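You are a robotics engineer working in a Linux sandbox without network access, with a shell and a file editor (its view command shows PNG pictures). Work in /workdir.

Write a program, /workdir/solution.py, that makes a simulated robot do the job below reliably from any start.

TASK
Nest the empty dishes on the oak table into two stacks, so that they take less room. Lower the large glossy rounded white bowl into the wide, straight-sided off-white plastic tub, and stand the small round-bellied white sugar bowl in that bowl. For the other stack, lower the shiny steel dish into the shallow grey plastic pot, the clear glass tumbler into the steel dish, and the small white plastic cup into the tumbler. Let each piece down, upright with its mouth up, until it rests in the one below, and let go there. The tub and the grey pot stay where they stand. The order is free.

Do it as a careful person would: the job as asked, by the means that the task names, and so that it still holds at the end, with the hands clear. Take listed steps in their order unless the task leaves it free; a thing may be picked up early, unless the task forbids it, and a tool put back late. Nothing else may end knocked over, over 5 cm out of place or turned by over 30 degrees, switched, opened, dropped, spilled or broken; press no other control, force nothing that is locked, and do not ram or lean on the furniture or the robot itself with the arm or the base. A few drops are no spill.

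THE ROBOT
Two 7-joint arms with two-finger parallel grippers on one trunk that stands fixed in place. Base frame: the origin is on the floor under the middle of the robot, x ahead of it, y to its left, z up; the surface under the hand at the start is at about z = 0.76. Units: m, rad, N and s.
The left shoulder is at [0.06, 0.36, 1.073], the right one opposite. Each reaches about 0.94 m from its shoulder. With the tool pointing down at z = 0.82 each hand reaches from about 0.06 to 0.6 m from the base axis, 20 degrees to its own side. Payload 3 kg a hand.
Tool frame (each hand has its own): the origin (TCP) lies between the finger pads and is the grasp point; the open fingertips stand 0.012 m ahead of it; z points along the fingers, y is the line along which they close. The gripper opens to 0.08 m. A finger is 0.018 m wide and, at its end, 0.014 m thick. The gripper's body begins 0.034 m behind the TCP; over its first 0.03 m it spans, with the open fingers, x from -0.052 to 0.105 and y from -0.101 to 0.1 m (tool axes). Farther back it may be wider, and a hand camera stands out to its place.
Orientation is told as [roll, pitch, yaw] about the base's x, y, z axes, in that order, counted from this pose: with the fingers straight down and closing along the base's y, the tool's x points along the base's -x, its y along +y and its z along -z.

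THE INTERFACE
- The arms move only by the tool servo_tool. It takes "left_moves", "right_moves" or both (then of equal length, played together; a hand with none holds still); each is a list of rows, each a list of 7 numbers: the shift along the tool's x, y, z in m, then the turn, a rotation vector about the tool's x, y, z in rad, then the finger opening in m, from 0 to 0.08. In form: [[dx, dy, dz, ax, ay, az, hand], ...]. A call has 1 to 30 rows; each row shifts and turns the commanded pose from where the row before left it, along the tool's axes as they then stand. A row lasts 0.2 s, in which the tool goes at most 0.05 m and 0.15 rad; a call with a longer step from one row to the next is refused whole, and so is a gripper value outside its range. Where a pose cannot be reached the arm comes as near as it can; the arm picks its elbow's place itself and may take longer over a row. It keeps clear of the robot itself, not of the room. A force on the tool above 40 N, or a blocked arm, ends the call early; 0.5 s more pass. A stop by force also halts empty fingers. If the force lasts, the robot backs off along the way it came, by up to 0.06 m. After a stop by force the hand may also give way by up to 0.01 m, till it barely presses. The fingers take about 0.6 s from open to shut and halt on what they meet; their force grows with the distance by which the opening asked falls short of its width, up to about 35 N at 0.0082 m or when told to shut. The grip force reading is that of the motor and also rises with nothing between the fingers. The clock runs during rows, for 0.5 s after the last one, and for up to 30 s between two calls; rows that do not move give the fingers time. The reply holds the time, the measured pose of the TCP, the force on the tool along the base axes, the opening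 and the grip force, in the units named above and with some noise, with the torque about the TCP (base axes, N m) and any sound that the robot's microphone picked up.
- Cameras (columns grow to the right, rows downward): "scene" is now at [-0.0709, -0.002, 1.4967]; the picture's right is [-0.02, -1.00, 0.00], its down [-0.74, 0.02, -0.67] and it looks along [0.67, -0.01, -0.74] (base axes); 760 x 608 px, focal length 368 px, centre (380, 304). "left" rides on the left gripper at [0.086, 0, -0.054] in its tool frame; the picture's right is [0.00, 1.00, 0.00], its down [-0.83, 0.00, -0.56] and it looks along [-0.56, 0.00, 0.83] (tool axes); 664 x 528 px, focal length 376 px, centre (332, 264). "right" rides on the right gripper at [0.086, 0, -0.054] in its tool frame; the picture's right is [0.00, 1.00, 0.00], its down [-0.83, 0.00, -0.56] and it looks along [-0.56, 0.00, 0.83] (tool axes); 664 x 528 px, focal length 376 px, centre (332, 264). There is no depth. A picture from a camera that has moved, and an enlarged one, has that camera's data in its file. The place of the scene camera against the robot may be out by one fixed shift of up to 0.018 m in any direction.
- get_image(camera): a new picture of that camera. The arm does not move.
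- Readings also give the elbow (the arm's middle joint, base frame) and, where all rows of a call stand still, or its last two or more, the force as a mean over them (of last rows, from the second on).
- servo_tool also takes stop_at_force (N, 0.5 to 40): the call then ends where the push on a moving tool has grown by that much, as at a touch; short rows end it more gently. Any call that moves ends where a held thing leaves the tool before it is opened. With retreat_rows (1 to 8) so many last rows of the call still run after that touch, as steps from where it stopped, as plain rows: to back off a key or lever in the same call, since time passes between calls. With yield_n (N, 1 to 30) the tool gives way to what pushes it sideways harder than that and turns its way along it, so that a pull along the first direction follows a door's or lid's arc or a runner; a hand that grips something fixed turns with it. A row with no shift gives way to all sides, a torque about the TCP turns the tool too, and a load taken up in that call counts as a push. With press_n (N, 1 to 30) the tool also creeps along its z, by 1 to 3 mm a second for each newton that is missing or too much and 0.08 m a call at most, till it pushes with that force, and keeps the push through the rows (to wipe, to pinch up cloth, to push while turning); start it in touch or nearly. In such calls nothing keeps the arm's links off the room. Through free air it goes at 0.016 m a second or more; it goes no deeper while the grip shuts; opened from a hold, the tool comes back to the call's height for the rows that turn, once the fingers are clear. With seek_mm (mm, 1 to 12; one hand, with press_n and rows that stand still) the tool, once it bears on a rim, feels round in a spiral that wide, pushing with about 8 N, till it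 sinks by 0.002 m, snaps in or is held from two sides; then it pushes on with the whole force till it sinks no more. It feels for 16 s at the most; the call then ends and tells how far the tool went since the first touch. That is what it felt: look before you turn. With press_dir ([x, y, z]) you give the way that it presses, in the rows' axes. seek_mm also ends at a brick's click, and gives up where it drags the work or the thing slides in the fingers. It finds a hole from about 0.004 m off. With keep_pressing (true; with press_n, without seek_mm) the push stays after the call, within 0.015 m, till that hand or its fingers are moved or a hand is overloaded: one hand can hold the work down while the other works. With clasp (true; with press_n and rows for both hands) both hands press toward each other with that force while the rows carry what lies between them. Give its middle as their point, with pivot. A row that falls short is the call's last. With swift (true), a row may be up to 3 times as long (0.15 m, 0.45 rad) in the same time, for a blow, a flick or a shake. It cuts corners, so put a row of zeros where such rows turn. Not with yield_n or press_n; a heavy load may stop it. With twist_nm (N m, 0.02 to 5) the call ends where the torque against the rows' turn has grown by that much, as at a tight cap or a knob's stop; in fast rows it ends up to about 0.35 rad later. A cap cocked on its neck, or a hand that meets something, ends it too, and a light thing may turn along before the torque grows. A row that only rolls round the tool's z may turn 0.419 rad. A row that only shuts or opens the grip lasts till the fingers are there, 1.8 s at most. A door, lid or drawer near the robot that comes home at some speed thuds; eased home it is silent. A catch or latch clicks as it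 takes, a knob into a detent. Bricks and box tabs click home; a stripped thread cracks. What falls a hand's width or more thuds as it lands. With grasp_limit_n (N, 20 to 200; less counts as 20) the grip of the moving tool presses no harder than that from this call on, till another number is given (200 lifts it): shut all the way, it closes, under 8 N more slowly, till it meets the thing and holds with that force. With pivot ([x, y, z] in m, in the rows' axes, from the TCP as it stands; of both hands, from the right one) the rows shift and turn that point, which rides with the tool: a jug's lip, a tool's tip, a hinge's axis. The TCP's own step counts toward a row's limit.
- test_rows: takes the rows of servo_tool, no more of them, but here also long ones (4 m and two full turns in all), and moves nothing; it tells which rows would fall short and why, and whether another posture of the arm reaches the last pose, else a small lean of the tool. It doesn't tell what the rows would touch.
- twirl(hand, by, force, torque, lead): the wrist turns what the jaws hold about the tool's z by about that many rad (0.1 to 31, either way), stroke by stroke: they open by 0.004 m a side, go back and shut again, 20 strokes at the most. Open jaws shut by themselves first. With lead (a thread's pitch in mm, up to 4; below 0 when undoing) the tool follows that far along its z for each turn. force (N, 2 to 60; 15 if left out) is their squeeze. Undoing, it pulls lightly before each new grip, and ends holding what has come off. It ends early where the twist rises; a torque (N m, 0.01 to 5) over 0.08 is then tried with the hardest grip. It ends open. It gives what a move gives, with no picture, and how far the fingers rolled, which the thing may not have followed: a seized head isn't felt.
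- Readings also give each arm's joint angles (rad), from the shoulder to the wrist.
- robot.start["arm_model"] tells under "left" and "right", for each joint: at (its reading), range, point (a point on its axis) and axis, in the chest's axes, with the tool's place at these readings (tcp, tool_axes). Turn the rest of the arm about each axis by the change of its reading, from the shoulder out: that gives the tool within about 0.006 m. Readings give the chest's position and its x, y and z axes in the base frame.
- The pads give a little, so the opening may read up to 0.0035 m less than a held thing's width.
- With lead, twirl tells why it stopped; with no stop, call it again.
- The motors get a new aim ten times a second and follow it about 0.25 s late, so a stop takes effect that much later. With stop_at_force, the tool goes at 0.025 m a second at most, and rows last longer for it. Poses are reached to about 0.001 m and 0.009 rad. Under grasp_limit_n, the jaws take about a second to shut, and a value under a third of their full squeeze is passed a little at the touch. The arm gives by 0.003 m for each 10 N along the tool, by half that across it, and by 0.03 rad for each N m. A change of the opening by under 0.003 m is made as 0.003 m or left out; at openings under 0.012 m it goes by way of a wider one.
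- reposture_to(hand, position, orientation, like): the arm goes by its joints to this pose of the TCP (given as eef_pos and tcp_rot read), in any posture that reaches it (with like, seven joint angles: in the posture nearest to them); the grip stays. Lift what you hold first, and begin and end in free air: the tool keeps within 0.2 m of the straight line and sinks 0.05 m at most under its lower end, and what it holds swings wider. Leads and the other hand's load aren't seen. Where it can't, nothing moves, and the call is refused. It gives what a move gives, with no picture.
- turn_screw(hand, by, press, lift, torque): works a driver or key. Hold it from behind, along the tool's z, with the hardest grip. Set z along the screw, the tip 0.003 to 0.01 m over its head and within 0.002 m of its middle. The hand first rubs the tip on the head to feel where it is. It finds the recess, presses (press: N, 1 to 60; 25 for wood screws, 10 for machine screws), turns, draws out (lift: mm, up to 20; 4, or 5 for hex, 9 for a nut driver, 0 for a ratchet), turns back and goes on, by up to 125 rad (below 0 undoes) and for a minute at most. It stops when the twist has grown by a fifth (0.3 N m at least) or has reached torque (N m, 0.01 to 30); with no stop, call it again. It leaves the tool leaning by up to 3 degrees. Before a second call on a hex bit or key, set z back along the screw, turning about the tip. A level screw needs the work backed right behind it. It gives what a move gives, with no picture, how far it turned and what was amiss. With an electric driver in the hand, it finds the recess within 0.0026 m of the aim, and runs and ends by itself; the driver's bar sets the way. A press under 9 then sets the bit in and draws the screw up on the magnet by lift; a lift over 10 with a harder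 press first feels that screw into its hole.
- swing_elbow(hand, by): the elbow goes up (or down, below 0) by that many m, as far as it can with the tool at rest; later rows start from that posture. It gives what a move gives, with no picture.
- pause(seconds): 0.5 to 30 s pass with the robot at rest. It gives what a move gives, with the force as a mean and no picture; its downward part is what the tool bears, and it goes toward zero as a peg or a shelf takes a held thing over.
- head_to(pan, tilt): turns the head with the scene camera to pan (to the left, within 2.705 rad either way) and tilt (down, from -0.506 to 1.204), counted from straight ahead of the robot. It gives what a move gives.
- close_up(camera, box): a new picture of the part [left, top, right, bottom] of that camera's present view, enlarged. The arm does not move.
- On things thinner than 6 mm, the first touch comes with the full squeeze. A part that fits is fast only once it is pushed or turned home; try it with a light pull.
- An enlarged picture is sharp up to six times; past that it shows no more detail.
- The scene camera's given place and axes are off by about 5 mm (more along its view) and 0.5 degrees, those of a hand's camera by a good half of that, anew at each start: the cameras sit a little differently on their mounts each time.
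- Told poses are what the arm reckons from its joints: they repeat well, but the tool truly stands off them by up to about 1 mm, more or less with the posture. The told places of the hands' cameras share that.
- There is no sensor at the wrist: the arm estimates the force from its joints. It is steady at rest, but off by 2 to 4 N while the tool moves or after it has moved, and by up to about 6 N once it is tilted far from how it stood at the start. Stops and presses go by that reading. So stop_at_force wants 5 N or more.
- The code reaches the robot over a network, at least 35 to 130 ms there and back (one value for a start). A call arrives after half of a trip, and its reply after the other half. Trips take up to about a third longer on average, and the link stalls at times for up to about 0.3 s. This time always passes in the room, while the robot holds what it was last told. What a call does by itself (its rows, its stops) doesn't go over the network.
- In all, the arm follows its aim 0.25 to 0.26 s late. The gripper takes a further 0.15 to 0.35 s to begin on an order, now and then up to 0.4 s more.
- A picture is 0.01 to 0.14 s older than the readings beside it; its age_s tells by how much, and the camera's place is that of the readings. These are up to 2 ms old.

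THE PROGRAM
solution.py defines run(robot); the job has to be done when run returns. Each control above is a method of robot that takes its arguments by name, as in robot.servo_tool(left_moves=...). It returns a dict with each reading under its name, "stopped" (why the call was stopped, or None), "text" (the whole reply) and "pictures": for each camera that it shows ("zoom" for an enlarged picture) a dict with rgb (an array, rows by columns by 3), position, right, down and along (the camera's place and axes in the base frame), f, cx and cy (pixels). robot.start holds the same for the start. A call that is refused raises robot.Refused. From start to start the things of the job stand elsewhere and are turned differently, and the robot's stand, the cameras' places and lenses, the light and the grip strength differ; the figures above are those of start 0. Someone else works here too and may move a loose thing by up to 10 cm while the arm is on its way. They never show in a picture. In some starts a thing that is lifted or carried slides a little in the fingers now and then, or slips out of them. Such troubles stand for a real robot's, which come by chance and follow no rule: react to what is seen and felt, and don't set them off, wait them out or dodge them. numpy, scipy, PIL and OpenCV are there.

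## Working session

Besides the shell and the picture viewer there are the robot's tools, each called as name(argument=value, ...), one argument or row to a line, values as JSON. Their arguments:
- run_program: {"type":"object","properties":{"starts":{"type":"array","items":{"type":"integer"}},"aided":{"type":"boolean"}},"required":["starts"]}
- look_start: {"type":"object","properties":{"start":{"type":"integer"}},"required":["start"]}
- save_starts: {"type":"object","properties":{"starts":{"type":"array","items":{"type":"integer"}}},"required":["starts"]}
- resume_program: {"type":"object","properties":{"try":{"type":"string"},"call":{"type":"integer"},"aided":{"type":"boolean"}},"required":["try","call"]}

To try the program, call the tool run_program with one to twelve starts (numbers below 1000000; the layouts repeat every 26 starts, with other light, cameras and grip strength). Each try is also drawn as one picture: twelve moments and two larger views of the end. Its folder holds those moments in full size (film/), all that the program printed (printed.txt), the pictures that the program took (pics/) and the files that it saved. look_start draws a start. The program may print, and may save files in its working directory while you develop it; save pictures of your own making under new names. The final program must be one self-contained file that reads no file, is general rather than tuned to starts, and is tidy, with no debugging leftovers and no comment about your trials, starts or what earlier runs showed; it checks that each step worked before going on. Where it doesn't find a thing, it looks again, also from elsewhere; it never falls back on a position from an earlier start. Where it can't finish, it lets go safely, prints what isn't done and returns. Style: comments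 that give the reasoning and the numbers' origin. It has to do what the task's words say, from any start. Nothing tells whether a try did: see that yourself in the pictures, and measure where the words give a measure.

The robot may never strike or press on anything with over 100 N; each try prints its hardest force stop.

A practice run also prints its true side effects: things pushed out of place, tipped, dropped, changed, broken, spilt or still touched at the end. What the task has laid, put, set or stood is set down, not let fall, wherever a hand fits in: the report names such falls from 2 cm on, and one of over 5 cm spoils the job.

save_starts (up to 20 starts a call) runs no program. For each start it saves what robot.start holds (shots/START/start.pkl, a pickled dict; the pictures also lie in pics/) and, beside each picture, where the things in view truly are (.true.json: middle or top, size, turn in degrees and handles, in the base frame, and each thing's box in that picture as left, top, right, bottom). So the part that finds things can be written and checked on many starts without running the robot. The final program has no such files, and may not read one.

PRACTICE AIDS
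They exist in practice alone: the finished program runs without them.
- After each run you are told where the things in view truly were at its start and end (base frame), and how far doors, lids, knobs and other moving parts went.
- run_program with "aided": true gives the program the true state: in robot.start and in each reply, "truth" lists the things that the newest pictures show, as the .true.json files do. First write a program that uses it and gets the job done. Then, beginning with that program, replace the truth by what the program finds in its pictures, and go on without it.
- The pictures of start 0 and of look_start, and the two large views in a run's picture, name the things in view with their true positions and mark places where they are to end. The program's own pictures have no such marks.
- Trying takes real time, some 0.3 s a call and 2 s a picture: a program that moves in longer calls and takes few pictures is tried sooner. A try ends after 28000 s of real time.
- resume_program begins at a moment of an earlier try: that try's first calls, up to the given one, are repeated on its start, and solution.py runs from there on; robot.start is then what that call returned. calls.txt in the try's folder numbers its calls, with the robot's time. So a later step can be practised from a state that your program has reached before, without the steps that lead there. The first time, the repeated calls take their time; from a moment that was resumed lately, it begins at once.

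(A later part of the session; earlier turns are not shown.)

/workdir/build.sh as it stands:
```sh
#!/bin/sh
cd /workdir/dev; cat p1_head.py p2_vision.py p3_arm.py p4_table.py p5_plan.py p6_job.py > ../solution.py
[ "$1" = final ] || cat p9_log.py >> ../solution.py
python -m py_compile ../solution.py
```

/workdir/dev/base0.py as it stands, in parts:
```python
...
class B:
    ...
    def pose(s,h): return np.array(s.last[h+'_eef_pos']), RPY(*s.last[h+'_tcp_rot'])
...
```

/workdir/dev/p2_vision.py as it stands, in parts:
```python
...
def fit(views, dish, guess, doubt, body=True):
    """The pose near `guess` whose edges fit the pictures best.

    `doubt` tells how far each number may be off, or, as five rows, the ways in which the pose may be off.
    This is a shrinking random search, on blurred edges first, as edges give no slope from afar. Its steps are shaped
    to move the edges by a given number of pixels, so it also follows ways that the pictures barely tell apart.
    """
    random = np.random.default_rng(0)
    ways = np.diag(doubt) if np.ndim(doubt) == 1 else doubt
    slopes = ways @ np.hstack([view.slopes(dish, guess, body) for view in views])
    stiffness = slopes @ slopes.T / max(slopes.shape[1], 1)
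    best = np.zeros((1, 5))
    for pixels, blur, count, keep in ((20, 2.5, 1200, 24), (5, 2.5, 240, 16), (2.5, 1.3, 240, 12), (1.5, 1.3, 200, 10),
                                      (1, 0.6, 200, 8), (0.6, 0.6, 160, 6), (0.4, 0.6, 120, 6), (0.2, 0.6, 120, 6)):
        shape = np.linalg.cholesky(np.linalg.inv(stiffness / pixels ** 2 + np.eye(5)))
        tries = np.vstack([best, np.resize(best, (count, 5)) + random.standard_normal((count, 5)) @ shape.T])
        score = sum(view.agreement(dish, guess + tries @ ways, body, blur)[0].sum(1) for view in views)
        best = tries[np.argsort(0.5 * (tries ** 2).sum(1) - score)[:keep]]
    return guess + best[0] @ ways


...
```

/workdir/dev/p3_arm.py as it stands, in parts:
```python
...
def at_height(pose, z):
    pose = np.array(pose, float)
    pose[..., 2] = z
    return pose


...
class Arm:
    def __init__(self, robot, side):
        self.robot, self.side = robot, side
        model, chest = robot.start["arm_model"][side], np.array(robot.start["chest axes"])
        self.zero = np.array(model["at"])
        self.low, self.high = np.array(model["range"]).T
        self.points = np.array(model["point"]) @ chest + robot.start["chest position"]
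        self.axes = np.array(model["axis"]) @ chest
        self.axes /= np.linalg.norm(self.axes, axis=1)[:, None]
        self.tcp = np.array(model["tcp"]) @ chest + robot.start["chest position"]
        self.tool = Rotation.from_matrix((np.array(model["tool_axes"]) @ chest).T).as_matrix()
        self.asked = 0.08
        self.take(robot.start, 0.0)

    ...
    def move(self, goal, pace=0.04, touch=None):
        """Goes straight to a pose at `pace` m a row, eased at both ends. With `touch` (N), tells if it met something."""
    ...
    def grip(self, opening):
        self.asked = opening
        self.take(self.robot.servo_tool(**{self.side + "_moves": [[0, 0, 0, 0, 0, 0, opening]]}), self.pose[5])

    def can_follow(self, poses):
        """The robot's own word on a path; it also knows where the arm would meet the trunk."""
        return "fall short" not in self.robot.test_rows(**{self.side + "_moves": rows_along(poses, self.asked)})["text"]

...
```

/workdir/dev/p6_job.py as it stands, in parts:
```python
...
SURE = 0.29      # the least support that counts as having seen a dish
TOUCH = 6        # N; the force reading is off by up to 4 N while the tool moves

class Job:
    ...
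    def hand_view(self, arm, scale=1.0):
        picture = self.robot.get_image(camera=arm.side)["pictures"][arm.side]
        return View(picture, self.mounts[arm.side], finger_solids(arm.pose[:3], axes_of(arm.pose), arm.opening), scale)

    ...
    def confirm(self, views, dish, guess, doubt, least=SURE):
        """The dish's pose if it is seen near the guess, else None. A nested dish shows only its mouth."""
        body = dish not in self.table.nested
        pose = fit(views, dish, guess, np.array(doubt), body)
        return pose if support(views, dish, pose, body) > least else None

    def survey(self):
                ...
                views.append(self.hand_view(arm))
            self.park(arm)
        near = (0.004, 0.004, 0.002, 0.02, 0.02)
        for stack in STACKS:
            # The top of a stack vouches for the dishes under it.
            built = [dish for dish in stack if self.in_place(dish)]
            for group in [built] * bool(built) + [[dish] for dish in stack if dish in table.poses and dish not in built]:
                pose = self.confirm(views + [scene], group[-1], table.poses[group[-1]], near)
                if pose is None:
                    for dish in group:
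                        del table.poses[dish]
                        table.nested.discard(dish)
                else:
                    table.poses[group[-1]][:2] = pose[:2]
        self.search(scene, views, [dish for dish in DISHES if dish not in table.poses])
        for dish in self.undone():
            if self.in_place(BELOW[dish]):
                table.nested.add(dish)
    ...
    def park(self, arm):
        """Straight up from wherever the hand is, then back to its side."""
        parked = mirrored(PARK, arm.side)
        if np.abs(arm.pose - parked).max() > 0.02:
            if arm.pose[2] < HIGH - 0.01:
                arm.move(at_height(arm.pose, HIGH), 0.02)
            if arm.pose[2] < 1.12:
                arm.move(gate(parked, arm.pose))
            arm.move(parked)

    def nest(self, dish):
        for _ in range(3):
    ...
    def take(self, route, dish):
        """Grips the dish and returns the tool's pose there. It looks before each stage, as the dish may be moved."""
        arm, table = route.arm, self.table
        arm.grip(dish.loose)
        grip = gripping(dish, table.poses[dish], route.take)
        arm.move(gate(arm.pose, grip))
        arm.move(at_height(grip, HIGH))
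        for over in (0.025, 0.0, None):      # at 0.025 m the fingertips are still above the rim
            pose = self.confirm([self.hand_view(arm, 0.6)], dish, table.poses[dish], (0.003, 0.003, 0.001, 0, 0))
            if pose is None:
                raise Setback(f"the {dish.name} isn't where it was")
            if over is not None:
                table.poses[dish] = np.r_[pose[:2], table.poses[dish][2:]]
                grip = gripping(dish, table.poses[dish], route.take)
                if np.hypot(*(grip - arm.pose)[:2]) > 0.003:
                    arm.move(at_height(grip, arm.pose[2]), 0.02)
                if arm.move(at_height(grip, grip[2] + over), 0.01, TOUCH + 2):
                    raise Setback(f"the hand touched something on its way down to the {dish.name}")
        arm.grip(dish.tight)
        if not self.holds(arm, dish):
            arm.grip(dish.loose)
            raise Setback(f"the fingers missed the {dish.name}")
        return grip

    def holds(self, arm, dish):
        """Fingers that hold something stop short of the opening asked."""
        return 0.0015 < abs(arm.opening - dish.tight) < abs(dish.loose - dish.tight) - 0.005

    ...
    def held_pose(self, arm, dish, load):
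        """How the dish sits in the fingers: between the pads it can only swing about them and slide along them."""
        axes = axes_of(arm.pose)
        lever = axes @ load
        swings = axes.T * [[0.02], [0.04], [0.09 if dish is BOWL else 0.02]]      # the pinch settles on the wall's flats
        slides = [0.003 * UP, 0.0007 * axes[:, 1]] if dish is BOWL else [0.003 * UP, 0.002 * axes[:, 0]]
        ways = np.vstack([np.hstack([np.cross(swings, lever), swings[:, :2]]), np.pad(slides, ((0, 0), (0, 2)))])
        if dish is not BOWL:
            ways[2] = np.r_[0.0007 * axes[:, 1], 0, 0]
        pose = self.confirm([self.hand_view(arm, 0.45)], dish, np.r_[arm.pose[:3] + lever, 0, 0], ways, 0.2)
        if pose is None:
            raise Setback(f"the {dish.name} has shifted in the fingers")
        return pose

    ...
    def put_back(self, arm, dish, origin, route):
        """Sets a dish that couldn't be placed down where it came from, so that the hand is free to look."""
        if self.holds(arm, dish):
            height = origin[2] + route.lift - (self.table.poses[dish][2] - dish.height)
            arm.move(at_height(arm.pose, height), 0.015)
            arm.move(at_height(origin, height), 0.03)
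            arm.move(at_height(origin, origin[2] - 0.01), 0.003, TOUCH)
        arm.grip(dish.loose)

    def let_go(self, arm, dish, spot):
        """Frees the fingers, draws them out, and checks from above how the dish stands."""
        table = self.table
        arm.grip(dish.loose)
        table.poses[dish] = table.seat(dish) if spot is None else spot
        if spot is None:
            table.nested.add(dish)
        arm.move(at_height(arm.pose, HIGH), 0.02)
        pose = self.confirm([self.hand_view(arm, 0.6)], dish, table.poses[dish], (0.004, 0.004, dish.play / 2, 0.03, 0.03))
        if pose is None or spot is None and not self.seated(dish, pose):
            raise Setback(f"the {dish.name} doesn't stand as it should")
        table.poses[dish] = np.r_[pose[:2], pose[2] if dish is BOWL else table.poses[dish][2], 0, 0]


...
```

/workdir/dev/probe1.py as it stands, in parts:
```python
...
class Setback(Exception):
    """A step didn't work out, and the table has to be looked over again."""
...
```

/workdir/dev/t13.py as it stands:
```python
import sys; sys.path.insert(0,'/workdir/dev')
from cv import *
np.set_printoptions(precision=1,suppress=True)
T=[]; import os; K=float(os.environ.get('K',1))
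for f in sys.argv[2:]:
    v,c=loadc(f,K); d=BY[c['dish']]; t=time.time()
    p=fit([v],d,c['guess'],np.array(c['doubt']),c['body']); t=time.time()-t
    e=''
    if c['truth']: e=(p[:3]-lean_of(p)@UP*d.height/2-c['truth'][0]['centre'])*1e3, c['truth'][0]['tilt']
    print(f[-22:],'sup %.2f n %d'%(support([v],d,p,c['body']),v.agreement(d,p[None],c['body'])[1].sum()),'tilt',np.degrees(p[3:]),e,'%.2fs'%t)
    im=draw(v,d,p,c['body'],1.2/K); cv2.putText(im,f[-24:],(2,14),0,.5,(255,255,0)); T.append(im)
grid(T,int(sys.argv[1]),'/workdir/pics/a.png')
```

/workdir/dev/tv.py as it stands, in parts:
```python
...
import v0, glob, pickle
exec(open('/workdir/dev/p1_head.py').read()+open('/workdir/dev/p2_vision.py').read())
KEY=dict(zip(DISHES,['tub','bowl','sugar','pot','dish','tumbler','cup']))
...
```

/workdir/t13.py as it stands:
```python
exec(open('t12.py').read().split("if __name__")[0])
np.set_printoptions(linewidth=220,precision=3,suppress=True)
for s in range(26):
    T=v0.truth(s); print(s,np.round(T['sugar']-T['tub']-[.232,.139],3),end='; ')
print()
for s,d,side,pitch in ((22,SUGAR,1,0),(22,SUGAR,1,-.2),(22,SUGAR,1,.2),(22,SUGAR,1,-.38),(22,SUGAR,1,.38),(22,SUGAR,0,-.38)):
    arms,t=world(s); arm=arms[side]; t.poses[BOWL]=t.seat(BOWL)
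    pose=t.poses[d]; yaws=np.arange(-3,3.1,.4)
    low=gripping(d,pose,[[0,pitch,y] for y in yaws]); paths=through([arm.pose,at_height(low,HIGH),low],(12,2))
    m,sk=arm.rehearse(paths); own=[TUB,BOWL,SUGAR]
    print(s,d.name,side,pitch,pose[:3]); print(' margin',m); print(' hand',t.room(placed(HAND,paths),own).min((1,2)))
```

```bash
cd /workdir; sort -s -k1,1 runs/014_start203/log.txt
```

```text
A 0 dz -0.3 regrip pot  release dish [ 3.  2.  0. 10.] pot [ 3.  4.  0. 17.]
A 0.0699 dz 0.0 regrip pot [-1.  0.  0.  0.] release dish [  1.  -3.   0. -14.] pot [ 1. -3.  0. -7.]
A 0.0695 dz 0.1 regrip pot [-1.  0.  0.  0.] release dish [ 0. -2.  0. 14.] pot [-2. -3.  0. 30.]
A 0.0693 dz -0.3 regrip pot [0. 0. 0. 0.] release dish [-1.  0.  0.  4.] pot [1. 1. 0. 0.]
B 0.0695 dz 0.9 regrip pot [ 0. -1.  0.  0.] release dish [1. 0. 0. 1.] pot [0. 0. 0. 0.]
B 0.0688 dz 1.5 regrip pot [ 0. -1.  0.  1.] release dish [-1.  0.  0.  0.] pot [0. 0. 0. 0.]
B 0.0692 dz 1.3 regrip pot [ 2. -1.  0. -1.] release dish [ 0.  0.  0. -2.] pot [-1.  1.  0.  0.]
B 0.069 dz 1.5 regrip pot [ 1. -2.  0.  0.] release dish [0. 0. 0. 1.] pot [1. 0. 0. 1.]
C 0.069 dz 4.6 regrip pot [0. 0. 0. 0.] release dish [-1.  1.  0.  0.] pot [0. 0. 0. 0.]
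C 0.0686 dz 4.9 regrip pot [0. 1. 0. 0.] release dish [ 1.  0.  0. -2.] pot [1. 0. 0. 0.]
C 0.0688 dz 4.5 regrip pot [ 0. -2.  0.  0.] release dish [ 2.  4.  0. 10.] pot [1. 2. 0. 1.]
C 0.0686 dz 4.5 regrip pot [ 1. -1.  0.  0.] release dish [-1. -1. -1. -1.] pot [0. 0. 0. 0.]
D 0.069 dz 1.7 regrip pot [ 2. -1.  0.  0.] release dish [-1.  1.  0.  0.] pot [0. 0. 0. 0.]
D 0.069 dz 1.5 regrip pot [ 1. -1.  0. -1.] release dish [-1.  0.  0.  3.] pot [0. 0. 0. 1.]
D 0.0697 dz 2.2 regrip pot [0. 0. 0. 0.] release dish [-1.  1.  0.  0.] pot [0. 0. 0. 0.]
D 0.0686 dz 2.0 regrip pot [0. 0. 0. 0.] release dish [ 0.  0.  0. -2.] pot [0. 0. 0. 0.]
```

```bash
cd /workdir; python - <<'E'
p='dev/p6_job.py'; s=open(p).read()
s=s.replace('''        if self.holds(arm, dish):
            height = origin''','''        if self.holds(arm, dish):
            height = origin''')
s=s.replace('''0.003, TOUCH)
        arm.grip(dish.loose)
''','''0.003, TOUCH)
        self.release(arm, dish)

    def release(self, arm, dish):
        """After a touch the arm is still sprung by about 0.001 m; let go like that, it would flick the light dishes round."""
        arm.move(at_height(arm.pose, arm.pose[2] + 0.0016), 0.002)
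        arm.grip(dish.loose)
''')
s=s.replace('''        table = self.table
        arm.grip(dish.loose)
''','''        table = self.table
        self.release(arm, dish)
''')
s=s.replace('''            arm.move(parked)
''','''            arm.move(parked)
        arm.tidy_posture()
''')
open(p,'w').write(s)
p='dev/p3_arm.py'; s=open(p).read()
s=s.replace('''    def can_follow(''','''    def tidy_posture(self):
        """Round trips of the tool wind the elbow inward, into the scene camera's view; this stands it upright again."""
        if max(abs(self.joints[[0, 2]] - self.upright[[0, 2]])) > 0.3:
            reply = self.robot.reposture_to(hand=self.side, position=self.pose[:3].tolist(),
                                            orientation=self.pose[3:].tolist(), like=self.upright.tolist())
            self.take(reply, self.pose[5])

    def can_follow(''')
s=s.replace('''        self.asked = 0.08
''','''        self.upright = np.array([0.0, -0.5, 0.0, 2.28, 0.0, 1.6, 0.0])      # the parked arm, with its elbow over the shoulder
        self.asked = 0.08
''')
open(p,'w').write(s)
E
python dev/t13.py 3 runs/010_start203/c{053,055,057,061,068,077,079,083,090}_sugar.pkl
```

```text
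tart203/c053_sugar.pkl sup 0.52 n 98 tilt [0. 0.] (array([ 1.1, -0.4,  1.3]), 0) 0.05s
tart203/c055_sugar.pkl sup 0.32 n 261 tilt [0. 0.] (array([-0. , -0.4,  2.5]), 0) 0.05s
tart203/c057_sugar.pkl sup 0.30 n 137 tilt [0. 0.] (array([-0.6, -0.3,  3.1]), 0) 0.05s
tart203/c061_sugar.pkl sup 0.39 n 100 tilt [0.1 0.4] (array([-0.3,  0.1,  2.9]), 1) 0.03s
tart203/c068_sugar.pkl sup 0.55 n 96 tilt [ 1.1 -0.4] (array([-0.5,  0.2,  2.7]), 0) 0.03s
tart203/c077_sugar.pkl sup 0.43 n 169 tilt [0. 0.] (array([-0.6, -1.8,  1.1]), 0) 0.03s
tart203/c079_sugar.pkl sup 0.39 n 185 tilt [0. 0.] (array([-0.3, -2. ,  0.8]), 0) 0.04s
tart203/c083_sugar.pkl sup 0.46 n 107 tilt [ 0.  -0.8] (array([-0.3, -1.4,  0.4]), 0) 0.03s
tart203/c090_sugar.pkl sup 0.54 n 144 tilt [-0.6 -0.7] (array([ 0.7, -0.8, -0.2]), 0) 0.02s
```

View /workdir/pics/a.png

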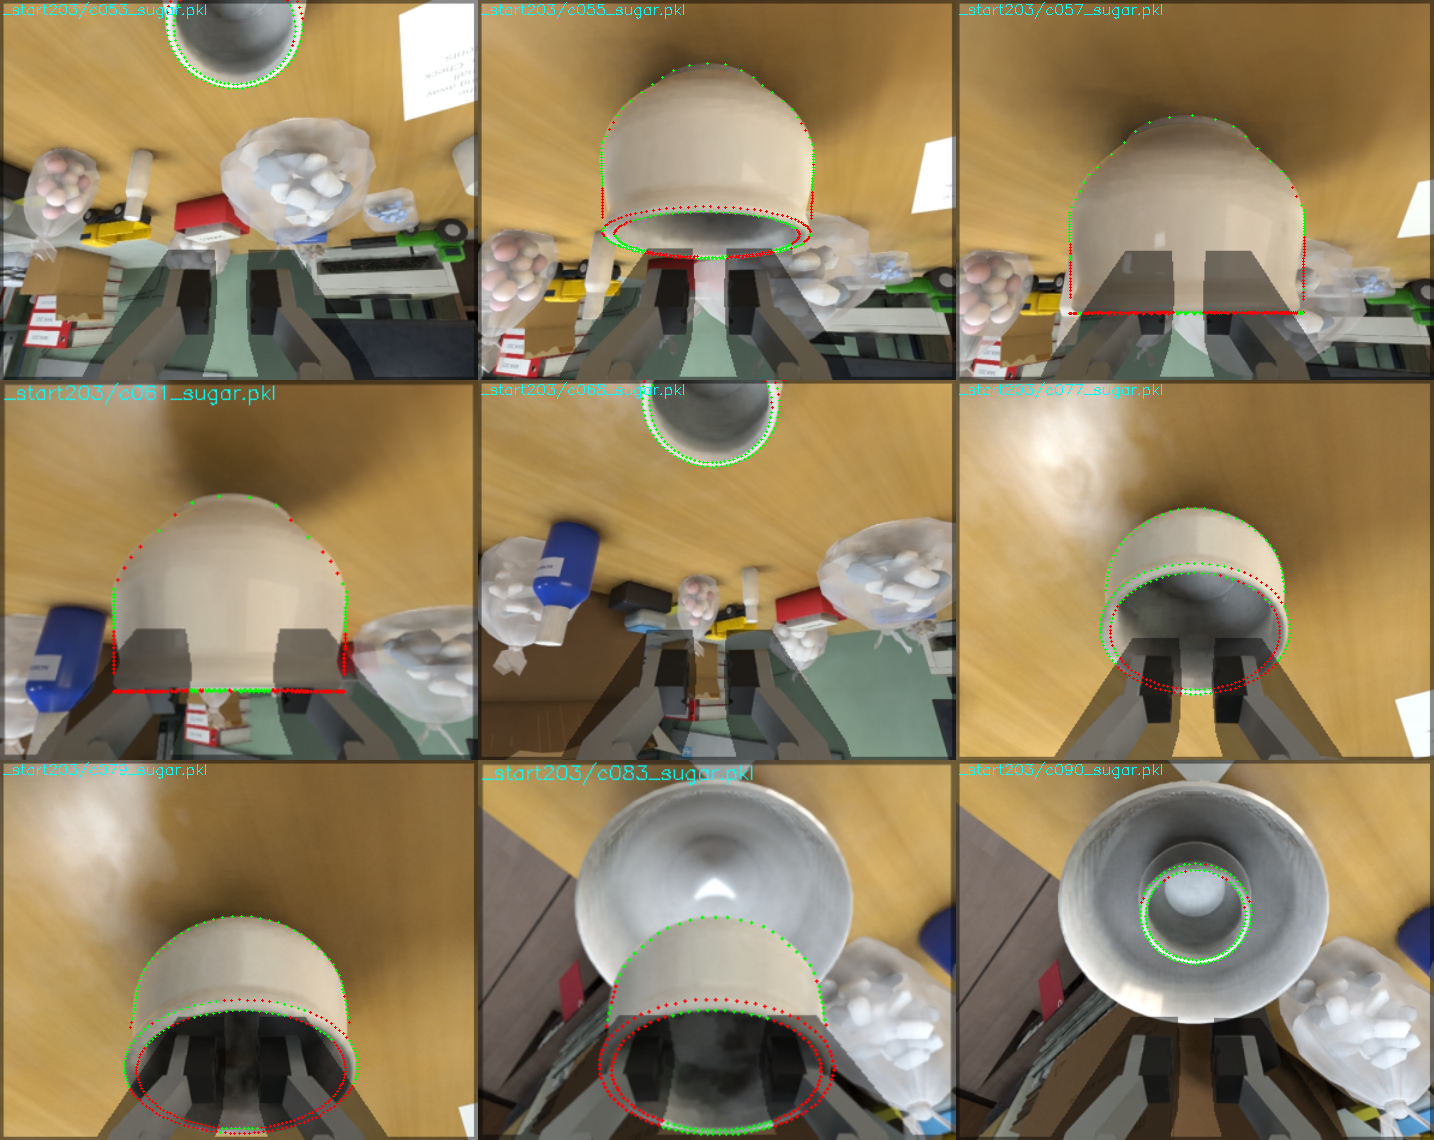

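```bash
cd /workdir; python - <<'E'
p='dev/p2_vision.py'; s=open(p).read()
s=s.replace("or, as five rows, the ways","or, row by row, the ways")
s=s.replace("best = np.zeros((1, 5))","best = np.zeros((1, len(ways)))")
s=s.replace("stiffness / pixels ** 2 + np.eye(5)))","stiffness / pixels ** 2 + np.eye(len(ways))))")
s=s.replace("""        tries = np.vstack([best, np.resize(best, (count, 5)) + random.standard_normal((count, 5)) @ shape.T])
""","""        steps = random.standard_normal((count, len(ways))) @ shape.T
        tries = np.vstack([best, np.resize(best, steps.shape) + steps])
""")
open(p,'w').write(s)
p='dev/p6_job.py'; s=open(p).read()
a=s.index("        swings = axes.T"); b=s.index("        if pose is None:\n            raise Setback(f\"the {dish.name} has shifted")
s=s[:a]+'''        swings = axes.T * [[0.02], [0.04], [0.09]]      # the pads settle on the wall, which turns it about the tool's z
        slides = axes.T * [[0.002], [0.001], [0.003]]
        ways = np.block([[np.cross(swings, lever), swings[:, :2]], [slides, np.zeros((3, 2))]])
        pose = self.confirm([self.hand_view(arm, 0.45)], dish, np.r_[arm.pose[:3] + lever, 0, 0], ways, STILL_THERE)
'''+s[b:]
s=s.replace("(0.003, 0.003, 0.001, 0, 0))","(0.003, 0.003, 0.001, 0, 0), STILL_THERE)")
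s=s.replace("TOUCH = 6 ","STILL_THERE = 0.2      # close up, its rim is partly white on white, but there is nothing else to mistake for it\nTOUCH = 6 ")
open(p,'w').write(s)
E
./build.sh
```

```text
(no output)
```

run_program(
  starts=[208,209,210,211,212,213],
  aided=true,
)

```text
start 208: the program ran to its end; ended at 340 s after 181 calls; force stops 0; side effects: none; picture: runs/015_start208/film.png
truly, at the start (base frame, m): bowl middle [0.517, -0.042, 0.805], turned -5.0 degrees; white tub top [0.429, -0.34, 0.763], turned -90.0 degrees; sugar bowl middle [0.758, -0.156, 0.792], turned 1.0 degrees; desk bowl top [0.517, -0.042, 0.764], turned -5.0 degrees; coin dish middle [0.539, 0.409, 0.778], turned -64.0 degrees; shelf lid top [0.574, 0.143, 0.764], turned -41.0 degrees; tumbler middle [0.394, 0.161, 0.806], turned 70.0 degrees; coin dish top [0.539, 0.409, 0.762], turned -64.0 degrees; plastic cup middle [0.253, 0.084, 0.805], turned -14.0 degrees; cleaner bottle middle [0.661, -0.201, 0.84], turned -80.0 degrees; silver tinsel bag middle [0.644, -0.314, 0.817]; big carton left flap middle [0.75, -0.426, 1.035], turned to 140.8 degrees (shut 0.0, open 260.0); pompom bag middle [0.915, -0.215, 0.81]; glue bottle middle [0.941, -0.101, 0.81], turned -90.0 degrees; plastic pot middle [0.574, 0.143, 0.78], turned -41.0 degrees; small speaker middle [0.57, -0.408, 0.815], turned -90.0 degrees
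truly, at the end (base frame, m): bowl middle [0.429, -0.339, 0.823], turned 12.0 degrees; white tub top [0.429, -0.339, 0.763], turned -91.0 degrees; sugar bowl middle [0.431, -0.34, 0.815], turned -45.0 degrees; desk bowl top [0.429, -0.339, 0.782], turned 12.0 degrees; coin dish middle [0.574, 0.143, 0.782], turned -64.0 degrees; shelf lid top [0.575, 0.143, 0.764], turned -41.0 degrees; tumbler middle [0.574, 0.142, 0.814], turned 70.0 degrees; coin dish top [0.574, 0.143, 0.766], turned -64.0 degrees; plastic cup middle [0.572, 0.14, 0.825], turned 5.0 degrees; shelf tumbler top [0.574, 0.142, 0.78], turned 70.0 degrees; big carton left flap middle [0.75, -0.426, 1.035], turned to 140.8 degrees (shut 0.0, open 260.0); small speaker middle [0.57, -0.408, 0.815], turned -90.0 degrees; plastic tub middle [0.429, -0.339, 0.798], turned -91.0 degrees; silver tinsel bag middle [0.644, -0.314, 0.817]
truly, parts that move: big carton left flap turns from 0 (shut) to 260 (open) degrees: 140.8 at the start, 140.8 to 140.8 on the way, 140.8 at the end
Looking again: the sugar bowl doesn't stand as it should.

start 209: the program ran to its end; ended at 358 s after 208 calls; force stops 0; side effects: none; picture: runs/015_start209/film.png
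truly, at the start (base frame, m): bowl middle [0.619, -0.163, 0.805], turned -91.0 degrees; white tub top [0.479, -0.44, 0.763], turned -90.0 degrees; sugar bowl middle [0.81, 0.062, 0.792], turned -124.0 degrees; desk bowl top [0.619, -0.163, 0.764], turned -91.0 degrees; coin dish middle [0.681, 0.264, 0.778], turned 105.0 degrees; shelf lid top [0.657, 0.031, 0.764], turned -179.0 degrees; tumbler middle [0.44, 0.136, 0.806], turned 72.0 degrees; coin dish top [0.681, 0.264, 0.762], turned 105.0 degrees; plastic cup middle [0.291, 0.164, 0.805], turned 21.0 degrees; cleaner bottle middle [0.711, -0.301, 0.84], turned -80.0 degrees; plastic pot middle [0.657, 0.031, 0.78], turned -179.0 degrees
truly, at the end (base frame, m): bowl middle [0.477, -0.439, 0.84], turned -156.0 degrees; white tub top [0.477, -0.439, 0.763], turned -90.0 degrees; sugar bowl middle [0.81, 0.062, 0.792], turned -124.0 degrees; desk bowl top [0.476, -0.439, 0.799], turned -156.0 degrees; coin dish middle [0.657, 0.032, 0.782], turned 105.0 degrees; shelf lid top [0.657, 0.03, 0.764], turned -179.0 degrees; tumbler middle [0.659, 0.031, 0.814], turned 72.0 degrees; coin dish top [0.657, 0.032, 0.766], turned 105.0 degrees; plastic cup middle [0.659, 0.03, 0.825], turned 18.0 degrees; shelf tumbler top [0.659, 0.031, 0.78], turned 72.0 degrees; plastic tub middle [0.477, -0.439, 0.798], turned -90.0 degrees; small speaker middle [0.62, -0.508, 0.815], turned -90.0 degrees; screwdriver middle [0.348, -0.315, 0.768], turned -86.0 degrees; big carton left flap middle [0.8, -0.526, 1.035], turned to 140.8 degrees (shut 0.0, open 260.0)
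truly, parts that move: big carton left flap turns from 0 (shut) to 260 (open) degrees: 140.8 at the start, 140.8 to 140.8 on the way, 140.8 at the end
Looking again: the bowl isn't where it was.
Looking again: the bowl doesn't stand as it should.
Not done: the bowl isn't in the tub.
Not done: the sugar bowl isn't in the bowl.

start 210: the program ran to its end; ended at 621 s after 370 calls; force stops 0; side effects: none; picture: runs/015_start210/film.png
truly, at the start (base frame, m): bowl middle [0.618, 0.125, 0.805], turned -95.0 degrees; white tub top [0.529, -0.29, 0.763], turned -90.0 degrees; sugar bowl middle [0.87, 0.009, 0.792], turned 162.0 degrees; desk bowl top [0.618, 0.125, 0.764], turned -95.0 degrees; coin dish middle [0.767, 0.328, 0.778], turned 69.0 degrees; shelf lid top [0.605, 0.312, 0.764], turned 110.0 degrees; tumbler middle [0.405, 0.223, 0.806], turned -52.0 degrees; coin dish top [0.767, 0.328, 0.762], turned 69.0 degrees; plastic cup middle [0.461, 0.104, 0.805], turned 165.0 degrees; shelf tumbler top [0.405, 0.223, 0.772], turned -52.0 degrees; cleaner bottle middle [0.761, -0.151, 0.84], turned -80.0 degrees; silver tinsel bag middle [0.744, -0.264, 0.817]; big carton left flap middle [0.85, -0.376, 1.035], turned to 140.8 degrees (shut 0.0, open 260.0); screwdriver middle [0.397, -0.165, 0.768], turned -86.0 degrees; plastic tub middle [0.529, -0.29, 0.798], turned -90.0 degrees; plastic pot middle [0.605, 0.312, 0.78], turned 110.0 degrees
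truly, at the end (base frame, m): bowl middle [0.528, -0.289, 0.824], turned -89.0 degrees; white tub top [0.528, -0.289, 0.763], turned -89.0 degrees; sugar bowl middle [0.87, 0.009, 0.792], turned 162.0 degrees; desk bowl top [0.528, -0.288, 0.783], turned -89.0 degrees; coin dish middle [0.606, 0.312, 0.782], turned 71.0 degrees; shelf lid top [0.606, 0.312, 0.764], turned 110.0 degrees; tumbler middle [0.606, 0.313, 0.814], turned -50.0 degrees; coin dish top [0.606, 0.312, 0.766], turned 71.0 degrees; plastic cup middle [0.605, 0.314, 0.825], turned 166.0 degrees; shelf tumbler top [0.606, 0.313, 0.78], turned -50.0 degrees; plastic tub middle [0.528, -0.289, 0.798], turned -89.0 degrees
truly, parts that move: big carton left flap turns from 0 (shut) to 260 (open) degrees: 140.8 at the start, 140.8 to 140.8 on the way, 140.8 at the end
Looking again: the bowl didn't come to rest at the right depth.
Looking again: the sugar bowl isn't where it was.
Looking again: the sugar bowl isn't where it was.
Looking again: the sugar bowl isn't where it was.
Looking again: the sugar bowl isn't where it was.
Looking again: the sugar bowl isn't where it was.
Not done: the sugar bowl isn't in the bowl.

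start 211: the program ran to its end; ended at 343 s after 199 calls; force stops 0; side effects: none; picture: runs/015_start211/film.png
truly, at the start (base frame, m): bowl middle [0.496, -0.05, 0.805], turned 161.0 degrees; white tub top [0.429, -0.29, 0.763], turned -90.0 degrees; sugar bowl middle [0.707, 0.187, 0.792], turned -116.0 degrees; desk bowl top [0.496, -0.05, 0.764], turned 161.0 degrees; coin dish middle [0.716, 0.473, 0.778], turned 101.0 degrees; shelf lid top [0.509, 0.152, 0.764], turned -176.0 degrees; tumbler middle [0.538, 0.289, 0.806], turned -112.0 degrees; coin dish top [0.716, 0.473, 0.762], turned 101.0 degrees; plastic cup middle [0.271, 0.3, 0.805], turned 22.0 degrees; shelf tumbler top [0.538, 0.289, 0.772], turned -112.0 degrees; cleaner bottle middle [0.661, -0.151, 0.84], turned -80.0 degrees; plastic pot middle [0.509, 0.152, 0.78], turned -176.0 degrees; screwdriver middle [0.298, -0.165, 0.768], turned -86.0 degrees; paper sheet middle [0.293, -0.091, 0.76], its own corners [[0.21, -0.243, 0.76], [0.39, -0.235, 0.76], [0.377, 0.061, 0.764], [0.197, 0.054, 0.76]], 100% lying open; silver tinsel bag middle [0.644, -0.264, 0.817]; plastic tub middle [0.429, -0.29, 0.798], turned -90.0 degrees
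truly, at the end (base frame, m): bowl middle [0.428, -0.29, 0.84], turned 156.0 degrees; white tub top [0.428, -0.29, 0.763], turned -90.0 degrees; sugar bowl middle [0.707, 0.187, 0.792], turned -116.0 degrees; desk bowl top [0.429, -0.291, 0.799], turned 156.0 degrees; coin dish middle [0.509, 0.153, 0.782], turned 43.0 degrees; shelf lid top [0.509, 0.152, 0.764], turned -175.0 degrees; tumbler middle [0.508, 0.151, 0.814], turned -112.0 degrees; coin dish top [0.509, 0.153, 0.766], turned 43.0 degrees; plastic cup middle [0.508, 0.154, 0.825], turned 12.0 degrees; shelf tumbler top [0.508, 0.151, 0.78], turned -112.0 degrees; big carton left flap middle [0.75, -0.376, 1.035], turned to 140.8 degrees (shut 0.0, open 260.0); small speaker middle [0.57, -0.358, 0.815], turned -90.0 degrees; plastic tub middle [0.428, -0.29, 0.798], turned -90.0 degrees
truly, parts that move: big carton left flap turns from 0 (shut) to 260 (open) degrees: 140.8 at the start, 140.8 to 140.8 on the way, 140.8 at the end
Looking again: the bowl doesn't stand as it should.
Not done: the bowl isn't in the tub.
Not done: the sugar bowl isn't in the bowl.

start 212: the program ran to its end; ended at 495 s after 275 calls; force stops 0; side effects: none; picture: runs/015_start212/film.png
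truly, at the start (base frame, m): bowl middle [0.545, -0.038, 0.805], turned 92.0 degrees; white tub top [0.429, -0.34, 0.763], turned -90.0 degrees; sugar bowl middle [0.805, 0.029, 0.792], turned 176.0 degrees; desk bowl top [0.545, -0.038, 0.764], turned 92.0 degrees; coin dish middle [0.521, 0.4, 0.778], turned -58.0 degrees; shelf lid top [0.592, 0.139, 0.764], turned -68.0 degrees; tumbler middle [0.437, 0.214, 0.806], turned -69.0 degrees; coin dish top [0.521, 0.4, 0.762], turned -58.0 degrees; plastic cup middle [0.443, 0.106, 0.805], turned 12.0 degrees; shelf tumbler top [0.437, 0.214, 0.772], turned -69.0 degrees; cleaner bottle middle [0.661, -0.201, 0.84], turned -80.0 degrees; silver tinsel bag middle [0.644, -0.314, 0.817]; big carton left flap middle [0.75, -0.426, 1.035], turned to 140.8 degrees (shut 0.0, open 260.0); plastic pot middle [0.592, 0.139, 0.78], turned -68.0 degrees; screwdriver middle [0.298, -0.215, 0.768], turned -86.0 degrees
truly, at the end (base frame, m): bowl middle [0.428, -0.34, 0.84], turned 101.0 degrees; white tub top [0.428, -0.34, 0.763], turned -90.0 degrees; sugar bowl middle [0.559, -0.095, 0.792], turned 175.0 degrees; desk bowl top [0.428, -0.341, 0.799], turned 101.0 degrees; coin dish middle [0.592, 0.139, 0.782], turned -93.0 degrees; shelf lid top [0.593, 0.139, 0.764], turned -68.0 degrees; tumbler middle [0.593, 0.14, 0.814], turned -68.0 degrees; coin dish top [0.592, 0.139, 0.766], turned -93.0 degrees; plastic cup middle [0.593, 0.141, 0.825], turned 12.0 degrees; shelf tumbler top [0.593, 0.14, 0.78], turned -68.0 degrees; big carton left flap middle [0.75, -0.426, 1.035], turned to 140.8 degrees (shut 0.0, open 260.0); small speaker middle [0.57, -0.408, 0.815], turned -90.0 degrees; plastic tub middle [0.428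, -0.34, 0.798], turned -90.0 degrees; silver tinsel bag middle [0.644, -0.314, 0.817]
truly, parts that move: big carton left flap turns from 0 (shut) to 260 (open) degrees: 140.8 at the start, 140.8 to 140.8 on the way, 140.8 at the end
Looking again: the bowl doesn't stand as it should.
Looking again: the sugar bowl isn't where it was.
Looking again: the bowl isn't where it was.
Not done: the bowl isn't in the tub.
Not done: the sugar bowl isn't in the bowl.

start 213: the program ran to its end; ended at 508 s after 335 calls; force stops 0; side effects: none; picture: runs/015_start213/film.png
truly, at the start (base frame, m): bowl middle [0.6, -0.08, 0.805], turned -90.0 degrees; white tub top [0.529, -0.34, 0.763], turned -90.0 degrees; sugar bowl middle [0.71, 0.114, 0.792], turned -153.0 degrees; desk bowl top [0.6, -0.08, 0.764], turned -90.0 degrees; coin dish middle [0.625, 0.28, 0.778], turned 114.0 degrees; shelf lid top [0.573, 0.122, 0.764], turned -1.0 degrees; tumbler middle [0.37, 0.358, 0.806], turned -118.0 degrees; coin dish top [0.625, 0.28, 0.762], turned 114.0 degrees; plastic cup middle [0.378, 0.226, 0.805], turned 93.0 degrees; shelf tumbler top [0.37, 0.358, 0.772], turned -118.0 degrees; big carton left flap middle [0.85, -0.426, 1.035], turned to 140.8 degrees (shut 0.0, open 260.0); cleaner bottle middle [0.761, -0.201, 0.84], turned -80.0 degrees; silver tinsel bag middle [0.744, -0.314, 0.817]; small speaker middle [0.67, -0.408, 0.815], turned -90.0 degrees
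truly, at the end (base frame, m): bowl middle [0.528, -0.34, 0.824], turned -89.0 degrees; sugar bowl middle [0.534, -0.34, 0.815], turned -150.0 degrees; coin dish middle [0.574, 0.122, 0.782], turned 114.0 degrees; shelf lid top [0.573, 0.122, 0.764], turned -1.0 degrees; tumbler middle [0.574, 0.122, 0.814], turned -174.0 degrees; coin dish top [0.574, 0.122, 0.766], turned 114.0 degrees; plastic cup middle [0.572, 0.123, 0.825], turned 93.0 degrees; shelf tumbler top [0.574, 0.122, 0.78], turned -174.0 degrees; plastic tub middle [0.529, -0.34, 0.798], turned -89.0 degrees; small speaker middle [0.67, -0.408, 0.815], turned -90.0 degrees
truly, parts that move: big carton left flap turns from 0 (shut) to 260 (open) degrees: 140.8 at the start, 140.8 to 140.8 on the way, 140.8 at the end
Looking again: the bowl isn't where it was.
Looking again: the right hand was stopped: stopped in row 8 (right hand): the held thing left the tool; the commanded pose is now the measured one.
```

```bash
cd /workdir; for d in runs/015*; do echo == $d; grep -E "ROUTE|>>>|FAILED| NO$" $d/log.txt | grep -v " 9 sup" | cut -c1-170; done
```

```text
== runs/015_start208
[25 38s] ROUTE bowl left [-0.135  0.    -0.8  ] -0.6 lift 0.860 cost 0.04 None 1.4s [-0.042 -0.499 -0.148  2.269 -0.112  1.614 -0.152]
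[48 90s] ROUTE sugar bowl right [0.  0.  1.2] 0.4 lift 1.000 cost 4.40 None 0.8s [ 0.077 -0.517 -0.243  2.274 -0.148  1.618 -0.108]
>>> Looking again: the sugar bowl doesn't stand as it should.
[92 173s] ROUTE steel dish left [0.  0.  0.4] 0.4 lift 0.825 cost 0.02 None 0.9s [-0.075 -0.497 -0.124  2.274 -0.101  1.602 -0.171]
[115 219s] ROUTE tumbler right [0. 0. 0.] 0.0 lift 0.825 cost 0.00 None 1.2s [ 0.045 -0.503 -0.218  2.265 -0.141  1.62  -0.129]
[138 262s] ROUTE cup right [0.  0.  0.6] 0.6 lift 0.885 cost 0.02 None 1.1s [-0.075 -0.499 -0.12   2.269 -0.103  1.609 -0.169]
== runs/015_start209
[25 35s] ROUTE bowl right [-0.135  0.    -0.6  ] -0.6 lift 0.860 cost 0.02 None 1.5s [-0.056 -0.497 -0.136  2.267 -0.106  1.618 -0.161]
[31 58s]   confirm bowl 1 sup 0.05 shown 0.49 d [ 2.9  5.2 -0.5  0.   0. ] err [-50.3  -9.7  -0.5] tilt 0.0/0 NO
>>> Looking again: the bowl isn't where it was.
[55 94s] ROUTE steel dish left [ 0.   0.2 -2. ] -2.0 lift 0.825 cost 0.77 None 1.0s [-0.019 -0.499 -0.166  2.271 -0.12   1.614 -0.147]
[78 142s] ROUTE tumbler right [0. 0. 0.] 0.0 lift 0.825 cost 0.00 None 1.2s [-0.047 -0.497 -0.147  2.267 -0.105  1.616 -0.161]
[101 182s] ROUTE cup right [0.  0.  0.4] 0.4 lift 0.885 cost 0.05 None 1.1s [-0.23  -0.492  0.005  2.267 -0.054  1.613 -0.22 ]
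[125 228s] ROUTE bowl right [-0.135  0.     0.8  ] -0.4 lift 0.915 cost 0.09 None 1.3s [-0.073 -0.492 -0.12   2.264 -0.106  1.618 -0.162]
>>> Looking again: the bowl doesn't stand as it should.
>>> Not done: the bowl isn't in the tub.
>>> Not done: the sugar bowl isn't in the bowl.
== runs/015_start210
[25 35s] ROUTE bowl left [-0.135  0.    -0.4  ] -0.4 lift 0.860 cost 0.02 None 1.4s [-0.009 -0.506 -0.176  2.276 -0.12   1.609 -0.141]
>>> Looking again: the bowl didn't come to rest at the right depth.
[72 126s] ROUTE steel dish left [ 0.  0. -1.] -1.0 lift 0.825 cost 0.04 None 1.0s [-0.016 -0.503 -0.171  2.274 -0.117  1.606 -0.148]
[95 170s] ROUTE tumbler left [ 0.   0.  -0.4] -0.4 lift 0.825 cost 0.82 None 1.1s [-0.068 -0.497 -0.126  2.271 -0.108  1.613 -0.168]
[118 208s] ROUTE cup left [0. 0. 0.] 0.0 lift 0.885 cost 0.00 None 1.1s [-0.12  -0.501 -0.086  2.276 -0.086  1.607 -0.182]
[141 249s] ROUTE bowl right [ 0.135  0.    -0.4  ] -0.2 lift 0.860 cost 0.03 None 1.3s [-0.073 -0.497 -0.127  2.276 -0.103  1.602 -0.173]
[165 286s] ROUTE sugar bowl left [ 0.   -0.55 -0.4 ] -1.2 lift 0.785 cost 2.07 [0.54  0.01  0.825 0.    0.   ] 2.3s [-0.204 -0.492 -0.017  2.267 -0.061  1.609 -0.211]
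[173 303s]   confirm sugar bowl 1 sup 0.18 shown 0.33 d [-0.3  0.   1.7  0.   0. ] err [-0.1 -1.8  2.2] tilt 0.0/0 NO
>>> Looking again: the sugar bowl isn't where it was.
[198 340s] ROUTE sugar bowl left [ 0.   -0.55 -0.4 ] -1.2 lift 0.785 cost 2.10 [0.54  0.01  0.825 0.    0.   ] 2.4s [-0.168 -0.494 -0.051  2.276 -0.07   1.604 -0.208]
[207 359s]   confirm sugar bowl 1 sup 0.18 shown 0.29 d [-0.1 -0.4  1.9  0.   0. ] err [-0.1 -1.9  2.4] tilt 0.0/0 NO
>>> Looking again: the sugar bowl isn't where it was.
[232 395s] ROUTE sugar bowl left [ 0.   -0.55 -0.4 ] -1.2 lift 0.785 cost 2.08 [0.54  0.01  0.825 0.    0.   ] 2.7s [-0.138 -0.494 -0.075  2.276 -0.077  1.606 -0.19 ]
[240 413s]   confirm sugar bowl 1 sup 0.18 shown 0.35 d [-0.3  0.4  1.8  0.   0. ] err [-0.2 -1.5  2.3] tilt 0.0/0 NO
>>> Looking again: the sugar bowl isn't where it was.
[265 450s] ROUTE sugar bowl left [ 0.   -0.55 -0.4 ] -1.0 lift 0.785 cost 2.01 [0.54  0.01  0.825 0.    0.   ] 2.9s [-0.089 -0.492 -0.11   2.267 -0.101  1.611 -0.175]
[274 470s]   confirm sugar bowl 1 sup 0.18 shown 0.33 d [-0.2  0.6  1.5  0.   0. ] err [-0.2 -1.3  2. ] tilt 0.0/0 NO
>>> Looking again: the sugar bowl isn't where it was.
[299 507s] ROUTE sugar bowl left [ 0.   -0.55 -0.4 ] -1.0 lift 0.785 cost 2.05 [0.54  0.01  0.825 0.    0.   ] 2.5s [-0.058 -0.501 -0.138  2.276 -0.103  1.604 -0.166]
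[307 525s]   confirm sugar bowl 1 sup 0.19 shown 0.32 d [-0.7  0.1  2.3  0.   0. ] err [-0.5 -1.6  2.8] tilt 0.0/0 NO
>>> Looking again: the sugar bowl isn't where it was.
>>> Not done: the sugar bowl isn't in the bowl.
== runs/015_start211
[27 38s] ROUTE bowl left [-0.135  0.     0.   ] 0.0 lift 0.860 cost 0.00 None 1.5s [-0.021 -0.504 -0.168  2.272 -0.113  1.613 -0.143]
>>> Looking again: the bowl doesn't stand as it should.
[70 114s] ROUTE steel dish left [ 0.  -0.2  1.6] 0.6 lift 0.895 cost 2.50 None 0.6s [ 0.133 -0.52  -0.288  2.271 -0.166  1.62  -0.087]
[94 167s] ROUTE tumbler left [0. 0. 0.] 0.0 lift 0.825 cost 0.00 None 1.2s [-0.072 -0.496 -0.124  2.272 -0.105  1.611 -0.166]
[117 206s] ROUTE cup right [0. 0. 0.] 0.0 lift 0.885 cost 0.00 None 1.1s [-0.007 -0.497 -0.182  2.269 -0.117  1.611 -0.147]
>>> Not done: the bowl isn't in the tub.
>>> Not done: the sugar bowl isn't in the bowl.
== runs/015_start212
[25 36s] ROUTE bowl left [-0.135  0.    -0.8  ] -0.6 lift 0.860 cost 0.04 None 1.4s [-0.017 -0.499 -0.171  2.272 -0.117  1.609 -0.15 ]
>>> Looking again: the bowl doesn't stand as it should.
[70 116s] ROUTE sugar bowl left [ 0.  -0.2 -0.4] -0.4 lift 0.785 cost 0.48 [ 0.58  -0.03   0.825  0.     0.   ] 3.5s [-0.033 -0.496 -0.157  2.264 -0.117  1.616 -0.161]
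[93 162s] ROUTE sugar bowl right [0. 0. 0.] 0.0 lift 0.895 cost 0.94 None 1.4s [-0.033 -0.503 -0.155  2.278 -0.117  1.604 -0.152]
[99 176s]   confirm sugar bowl 1 sup 0.05 shown 0.65 d [3.  5.8 0.1 0.  0. ] err [20.9 70.5  0.6] tilt 0.0/0 NO
>>> Looking again: the sugar bowl isn't where it was.
[124 214s] ROUTE steel dish left [ 0.   0.  -2.2] -2.8 lift 0.825 cost 0.13 None 0.9s [-0.075 -0.496 -0.122  2.269 -0.103  1.609 -0.168]
[147 264s] ROUTE tumbler right [0. 0. 1.] 1.0 lift 0.825 cost 0.04 None 1.3s [-0.007 -0.503 -0.18   2.272 -0.119  1.613 -0.143]
[170 306s] ROUTE cup left [0. 0. 0.] 0.0 lift 0.885 cost 0.00 None 1.4s [ 0.059 -0.504 -0.232  2.264 -0.141  1.621 -0.119]
[193 348s] ROUTE sugar bowl right [ 0.   0.  -0.4] -0.4 lift 0.895 cost 1.01 None 1.5s [-0.096 -0.499 -0.108  2.276 -0.091  1.606 -0.175]
[206 375s]   confirm bowl 1 sup 0.20 shown 0.65 d [-2.3 -4.2  0.   0.   0. ] err [ -0.3  -5.7 -17. ] tilt 0.0/1 NO
>>> Looking again: the bowl isn't where it was.
>>> Not done: the bowl isn't in the tub.
>>> Not done: the sugar bowl isn't in the bowl.
== runs/015_start213
[24 35s] ROUTE bowl left [-0.135  0.     0.   ] 0.0 lift 0.860 cost 0.00 None 1.6s [-0.01  -0.499 -0.176  2.269 -0.124  1.609 -0.15 ]
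[30 59s]   confirm bowl 1 sup 0.02 shown 0.44 d [-0.1  0.8  0.2  0.   0. ] err [10.3 52.8  0.2] tilt 0.0/0 NO
>>> Looking again: the bowl isn't where it was.
[54 96s] ROUTE steel dish left [0. 0. 0.] 0.0 lift 0.825 cost 0.00 None 1.3s [ 0.031 -0.503 -0.211  2.271 -0.133  1.613 -0.134]
[138 143s] ROUTE tumbler right [ 0.   -0.38  2.4 ] 1.4 lift 0.785 cost 1.31 [0.58  0.29  0.852 0.    0.   ] 9.9s [ 0.101 -0.515 -0.264  2.269 -0.157  1.62  -0.105]
[162 203s] ROUTE tumbler left [0. 0. 0.] 0.0 lift 0.825 cost 0.00 None 1.3s [ 0.101 -0.517 -0.264  2.269 -0.152  1.625 -0.101]
[186 243s] ROUTE cup right [0. 0. 0.] 0.0 lift 0.885 cost 0.00 None 1.2s [-0.073 -0.494 -0.126  2.274 -0.101  1.606 -0.173]
[209 288s] ROUTE bowl right [-0.135  0.    -0.4  ] -0.4 lift 0.860 cost 0.02 None 1.6s [-0.248 -0.487  0.017  2.267 -0.049  1.606 -0.232]
[219 307s]   MOVE FAILED [ 0.6192 -0.0601  0.942  -0.135   0.     -0.4   ] [ 0.6197 -0.0598  0.9332 -0.134  -0.002  -0.401 ] [ 0.14   0.504  0.426  1.758 -0.326  1.052  1
>>> Looking again: the right hand was stopped: stopped in row 8 (right hand): the held thing left the tool; the commanded pose is now the measured one.
[245 345s] ROUTE bowl right [ 0.135  0.    -0.6  ] -0.2 lift 0.860 cost 0.04 None 1.5s [-0.192 -0.497 -0.028  2.274 -0.063  1.606 -0.211]
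[269 385s] ROUTE sugar bowl left [ 0.   0.  -3.4] -3.6 lift 0.795 cost 0.15 [ 0.62  -0.03   0.825  0.     0.   ] 3.1s [-0.031 -0.506 -0.155  2.276 -0.119  1.607 -0.15 ]
[292 433s] ROUTE sugar bowl right [ 0.   0.  -0.4] -0.4 lift 0.895 cost 0.05 None 1.0s [-0.279 -0.496  0.045  2.274 -0.04   1.604 -0.234]
```

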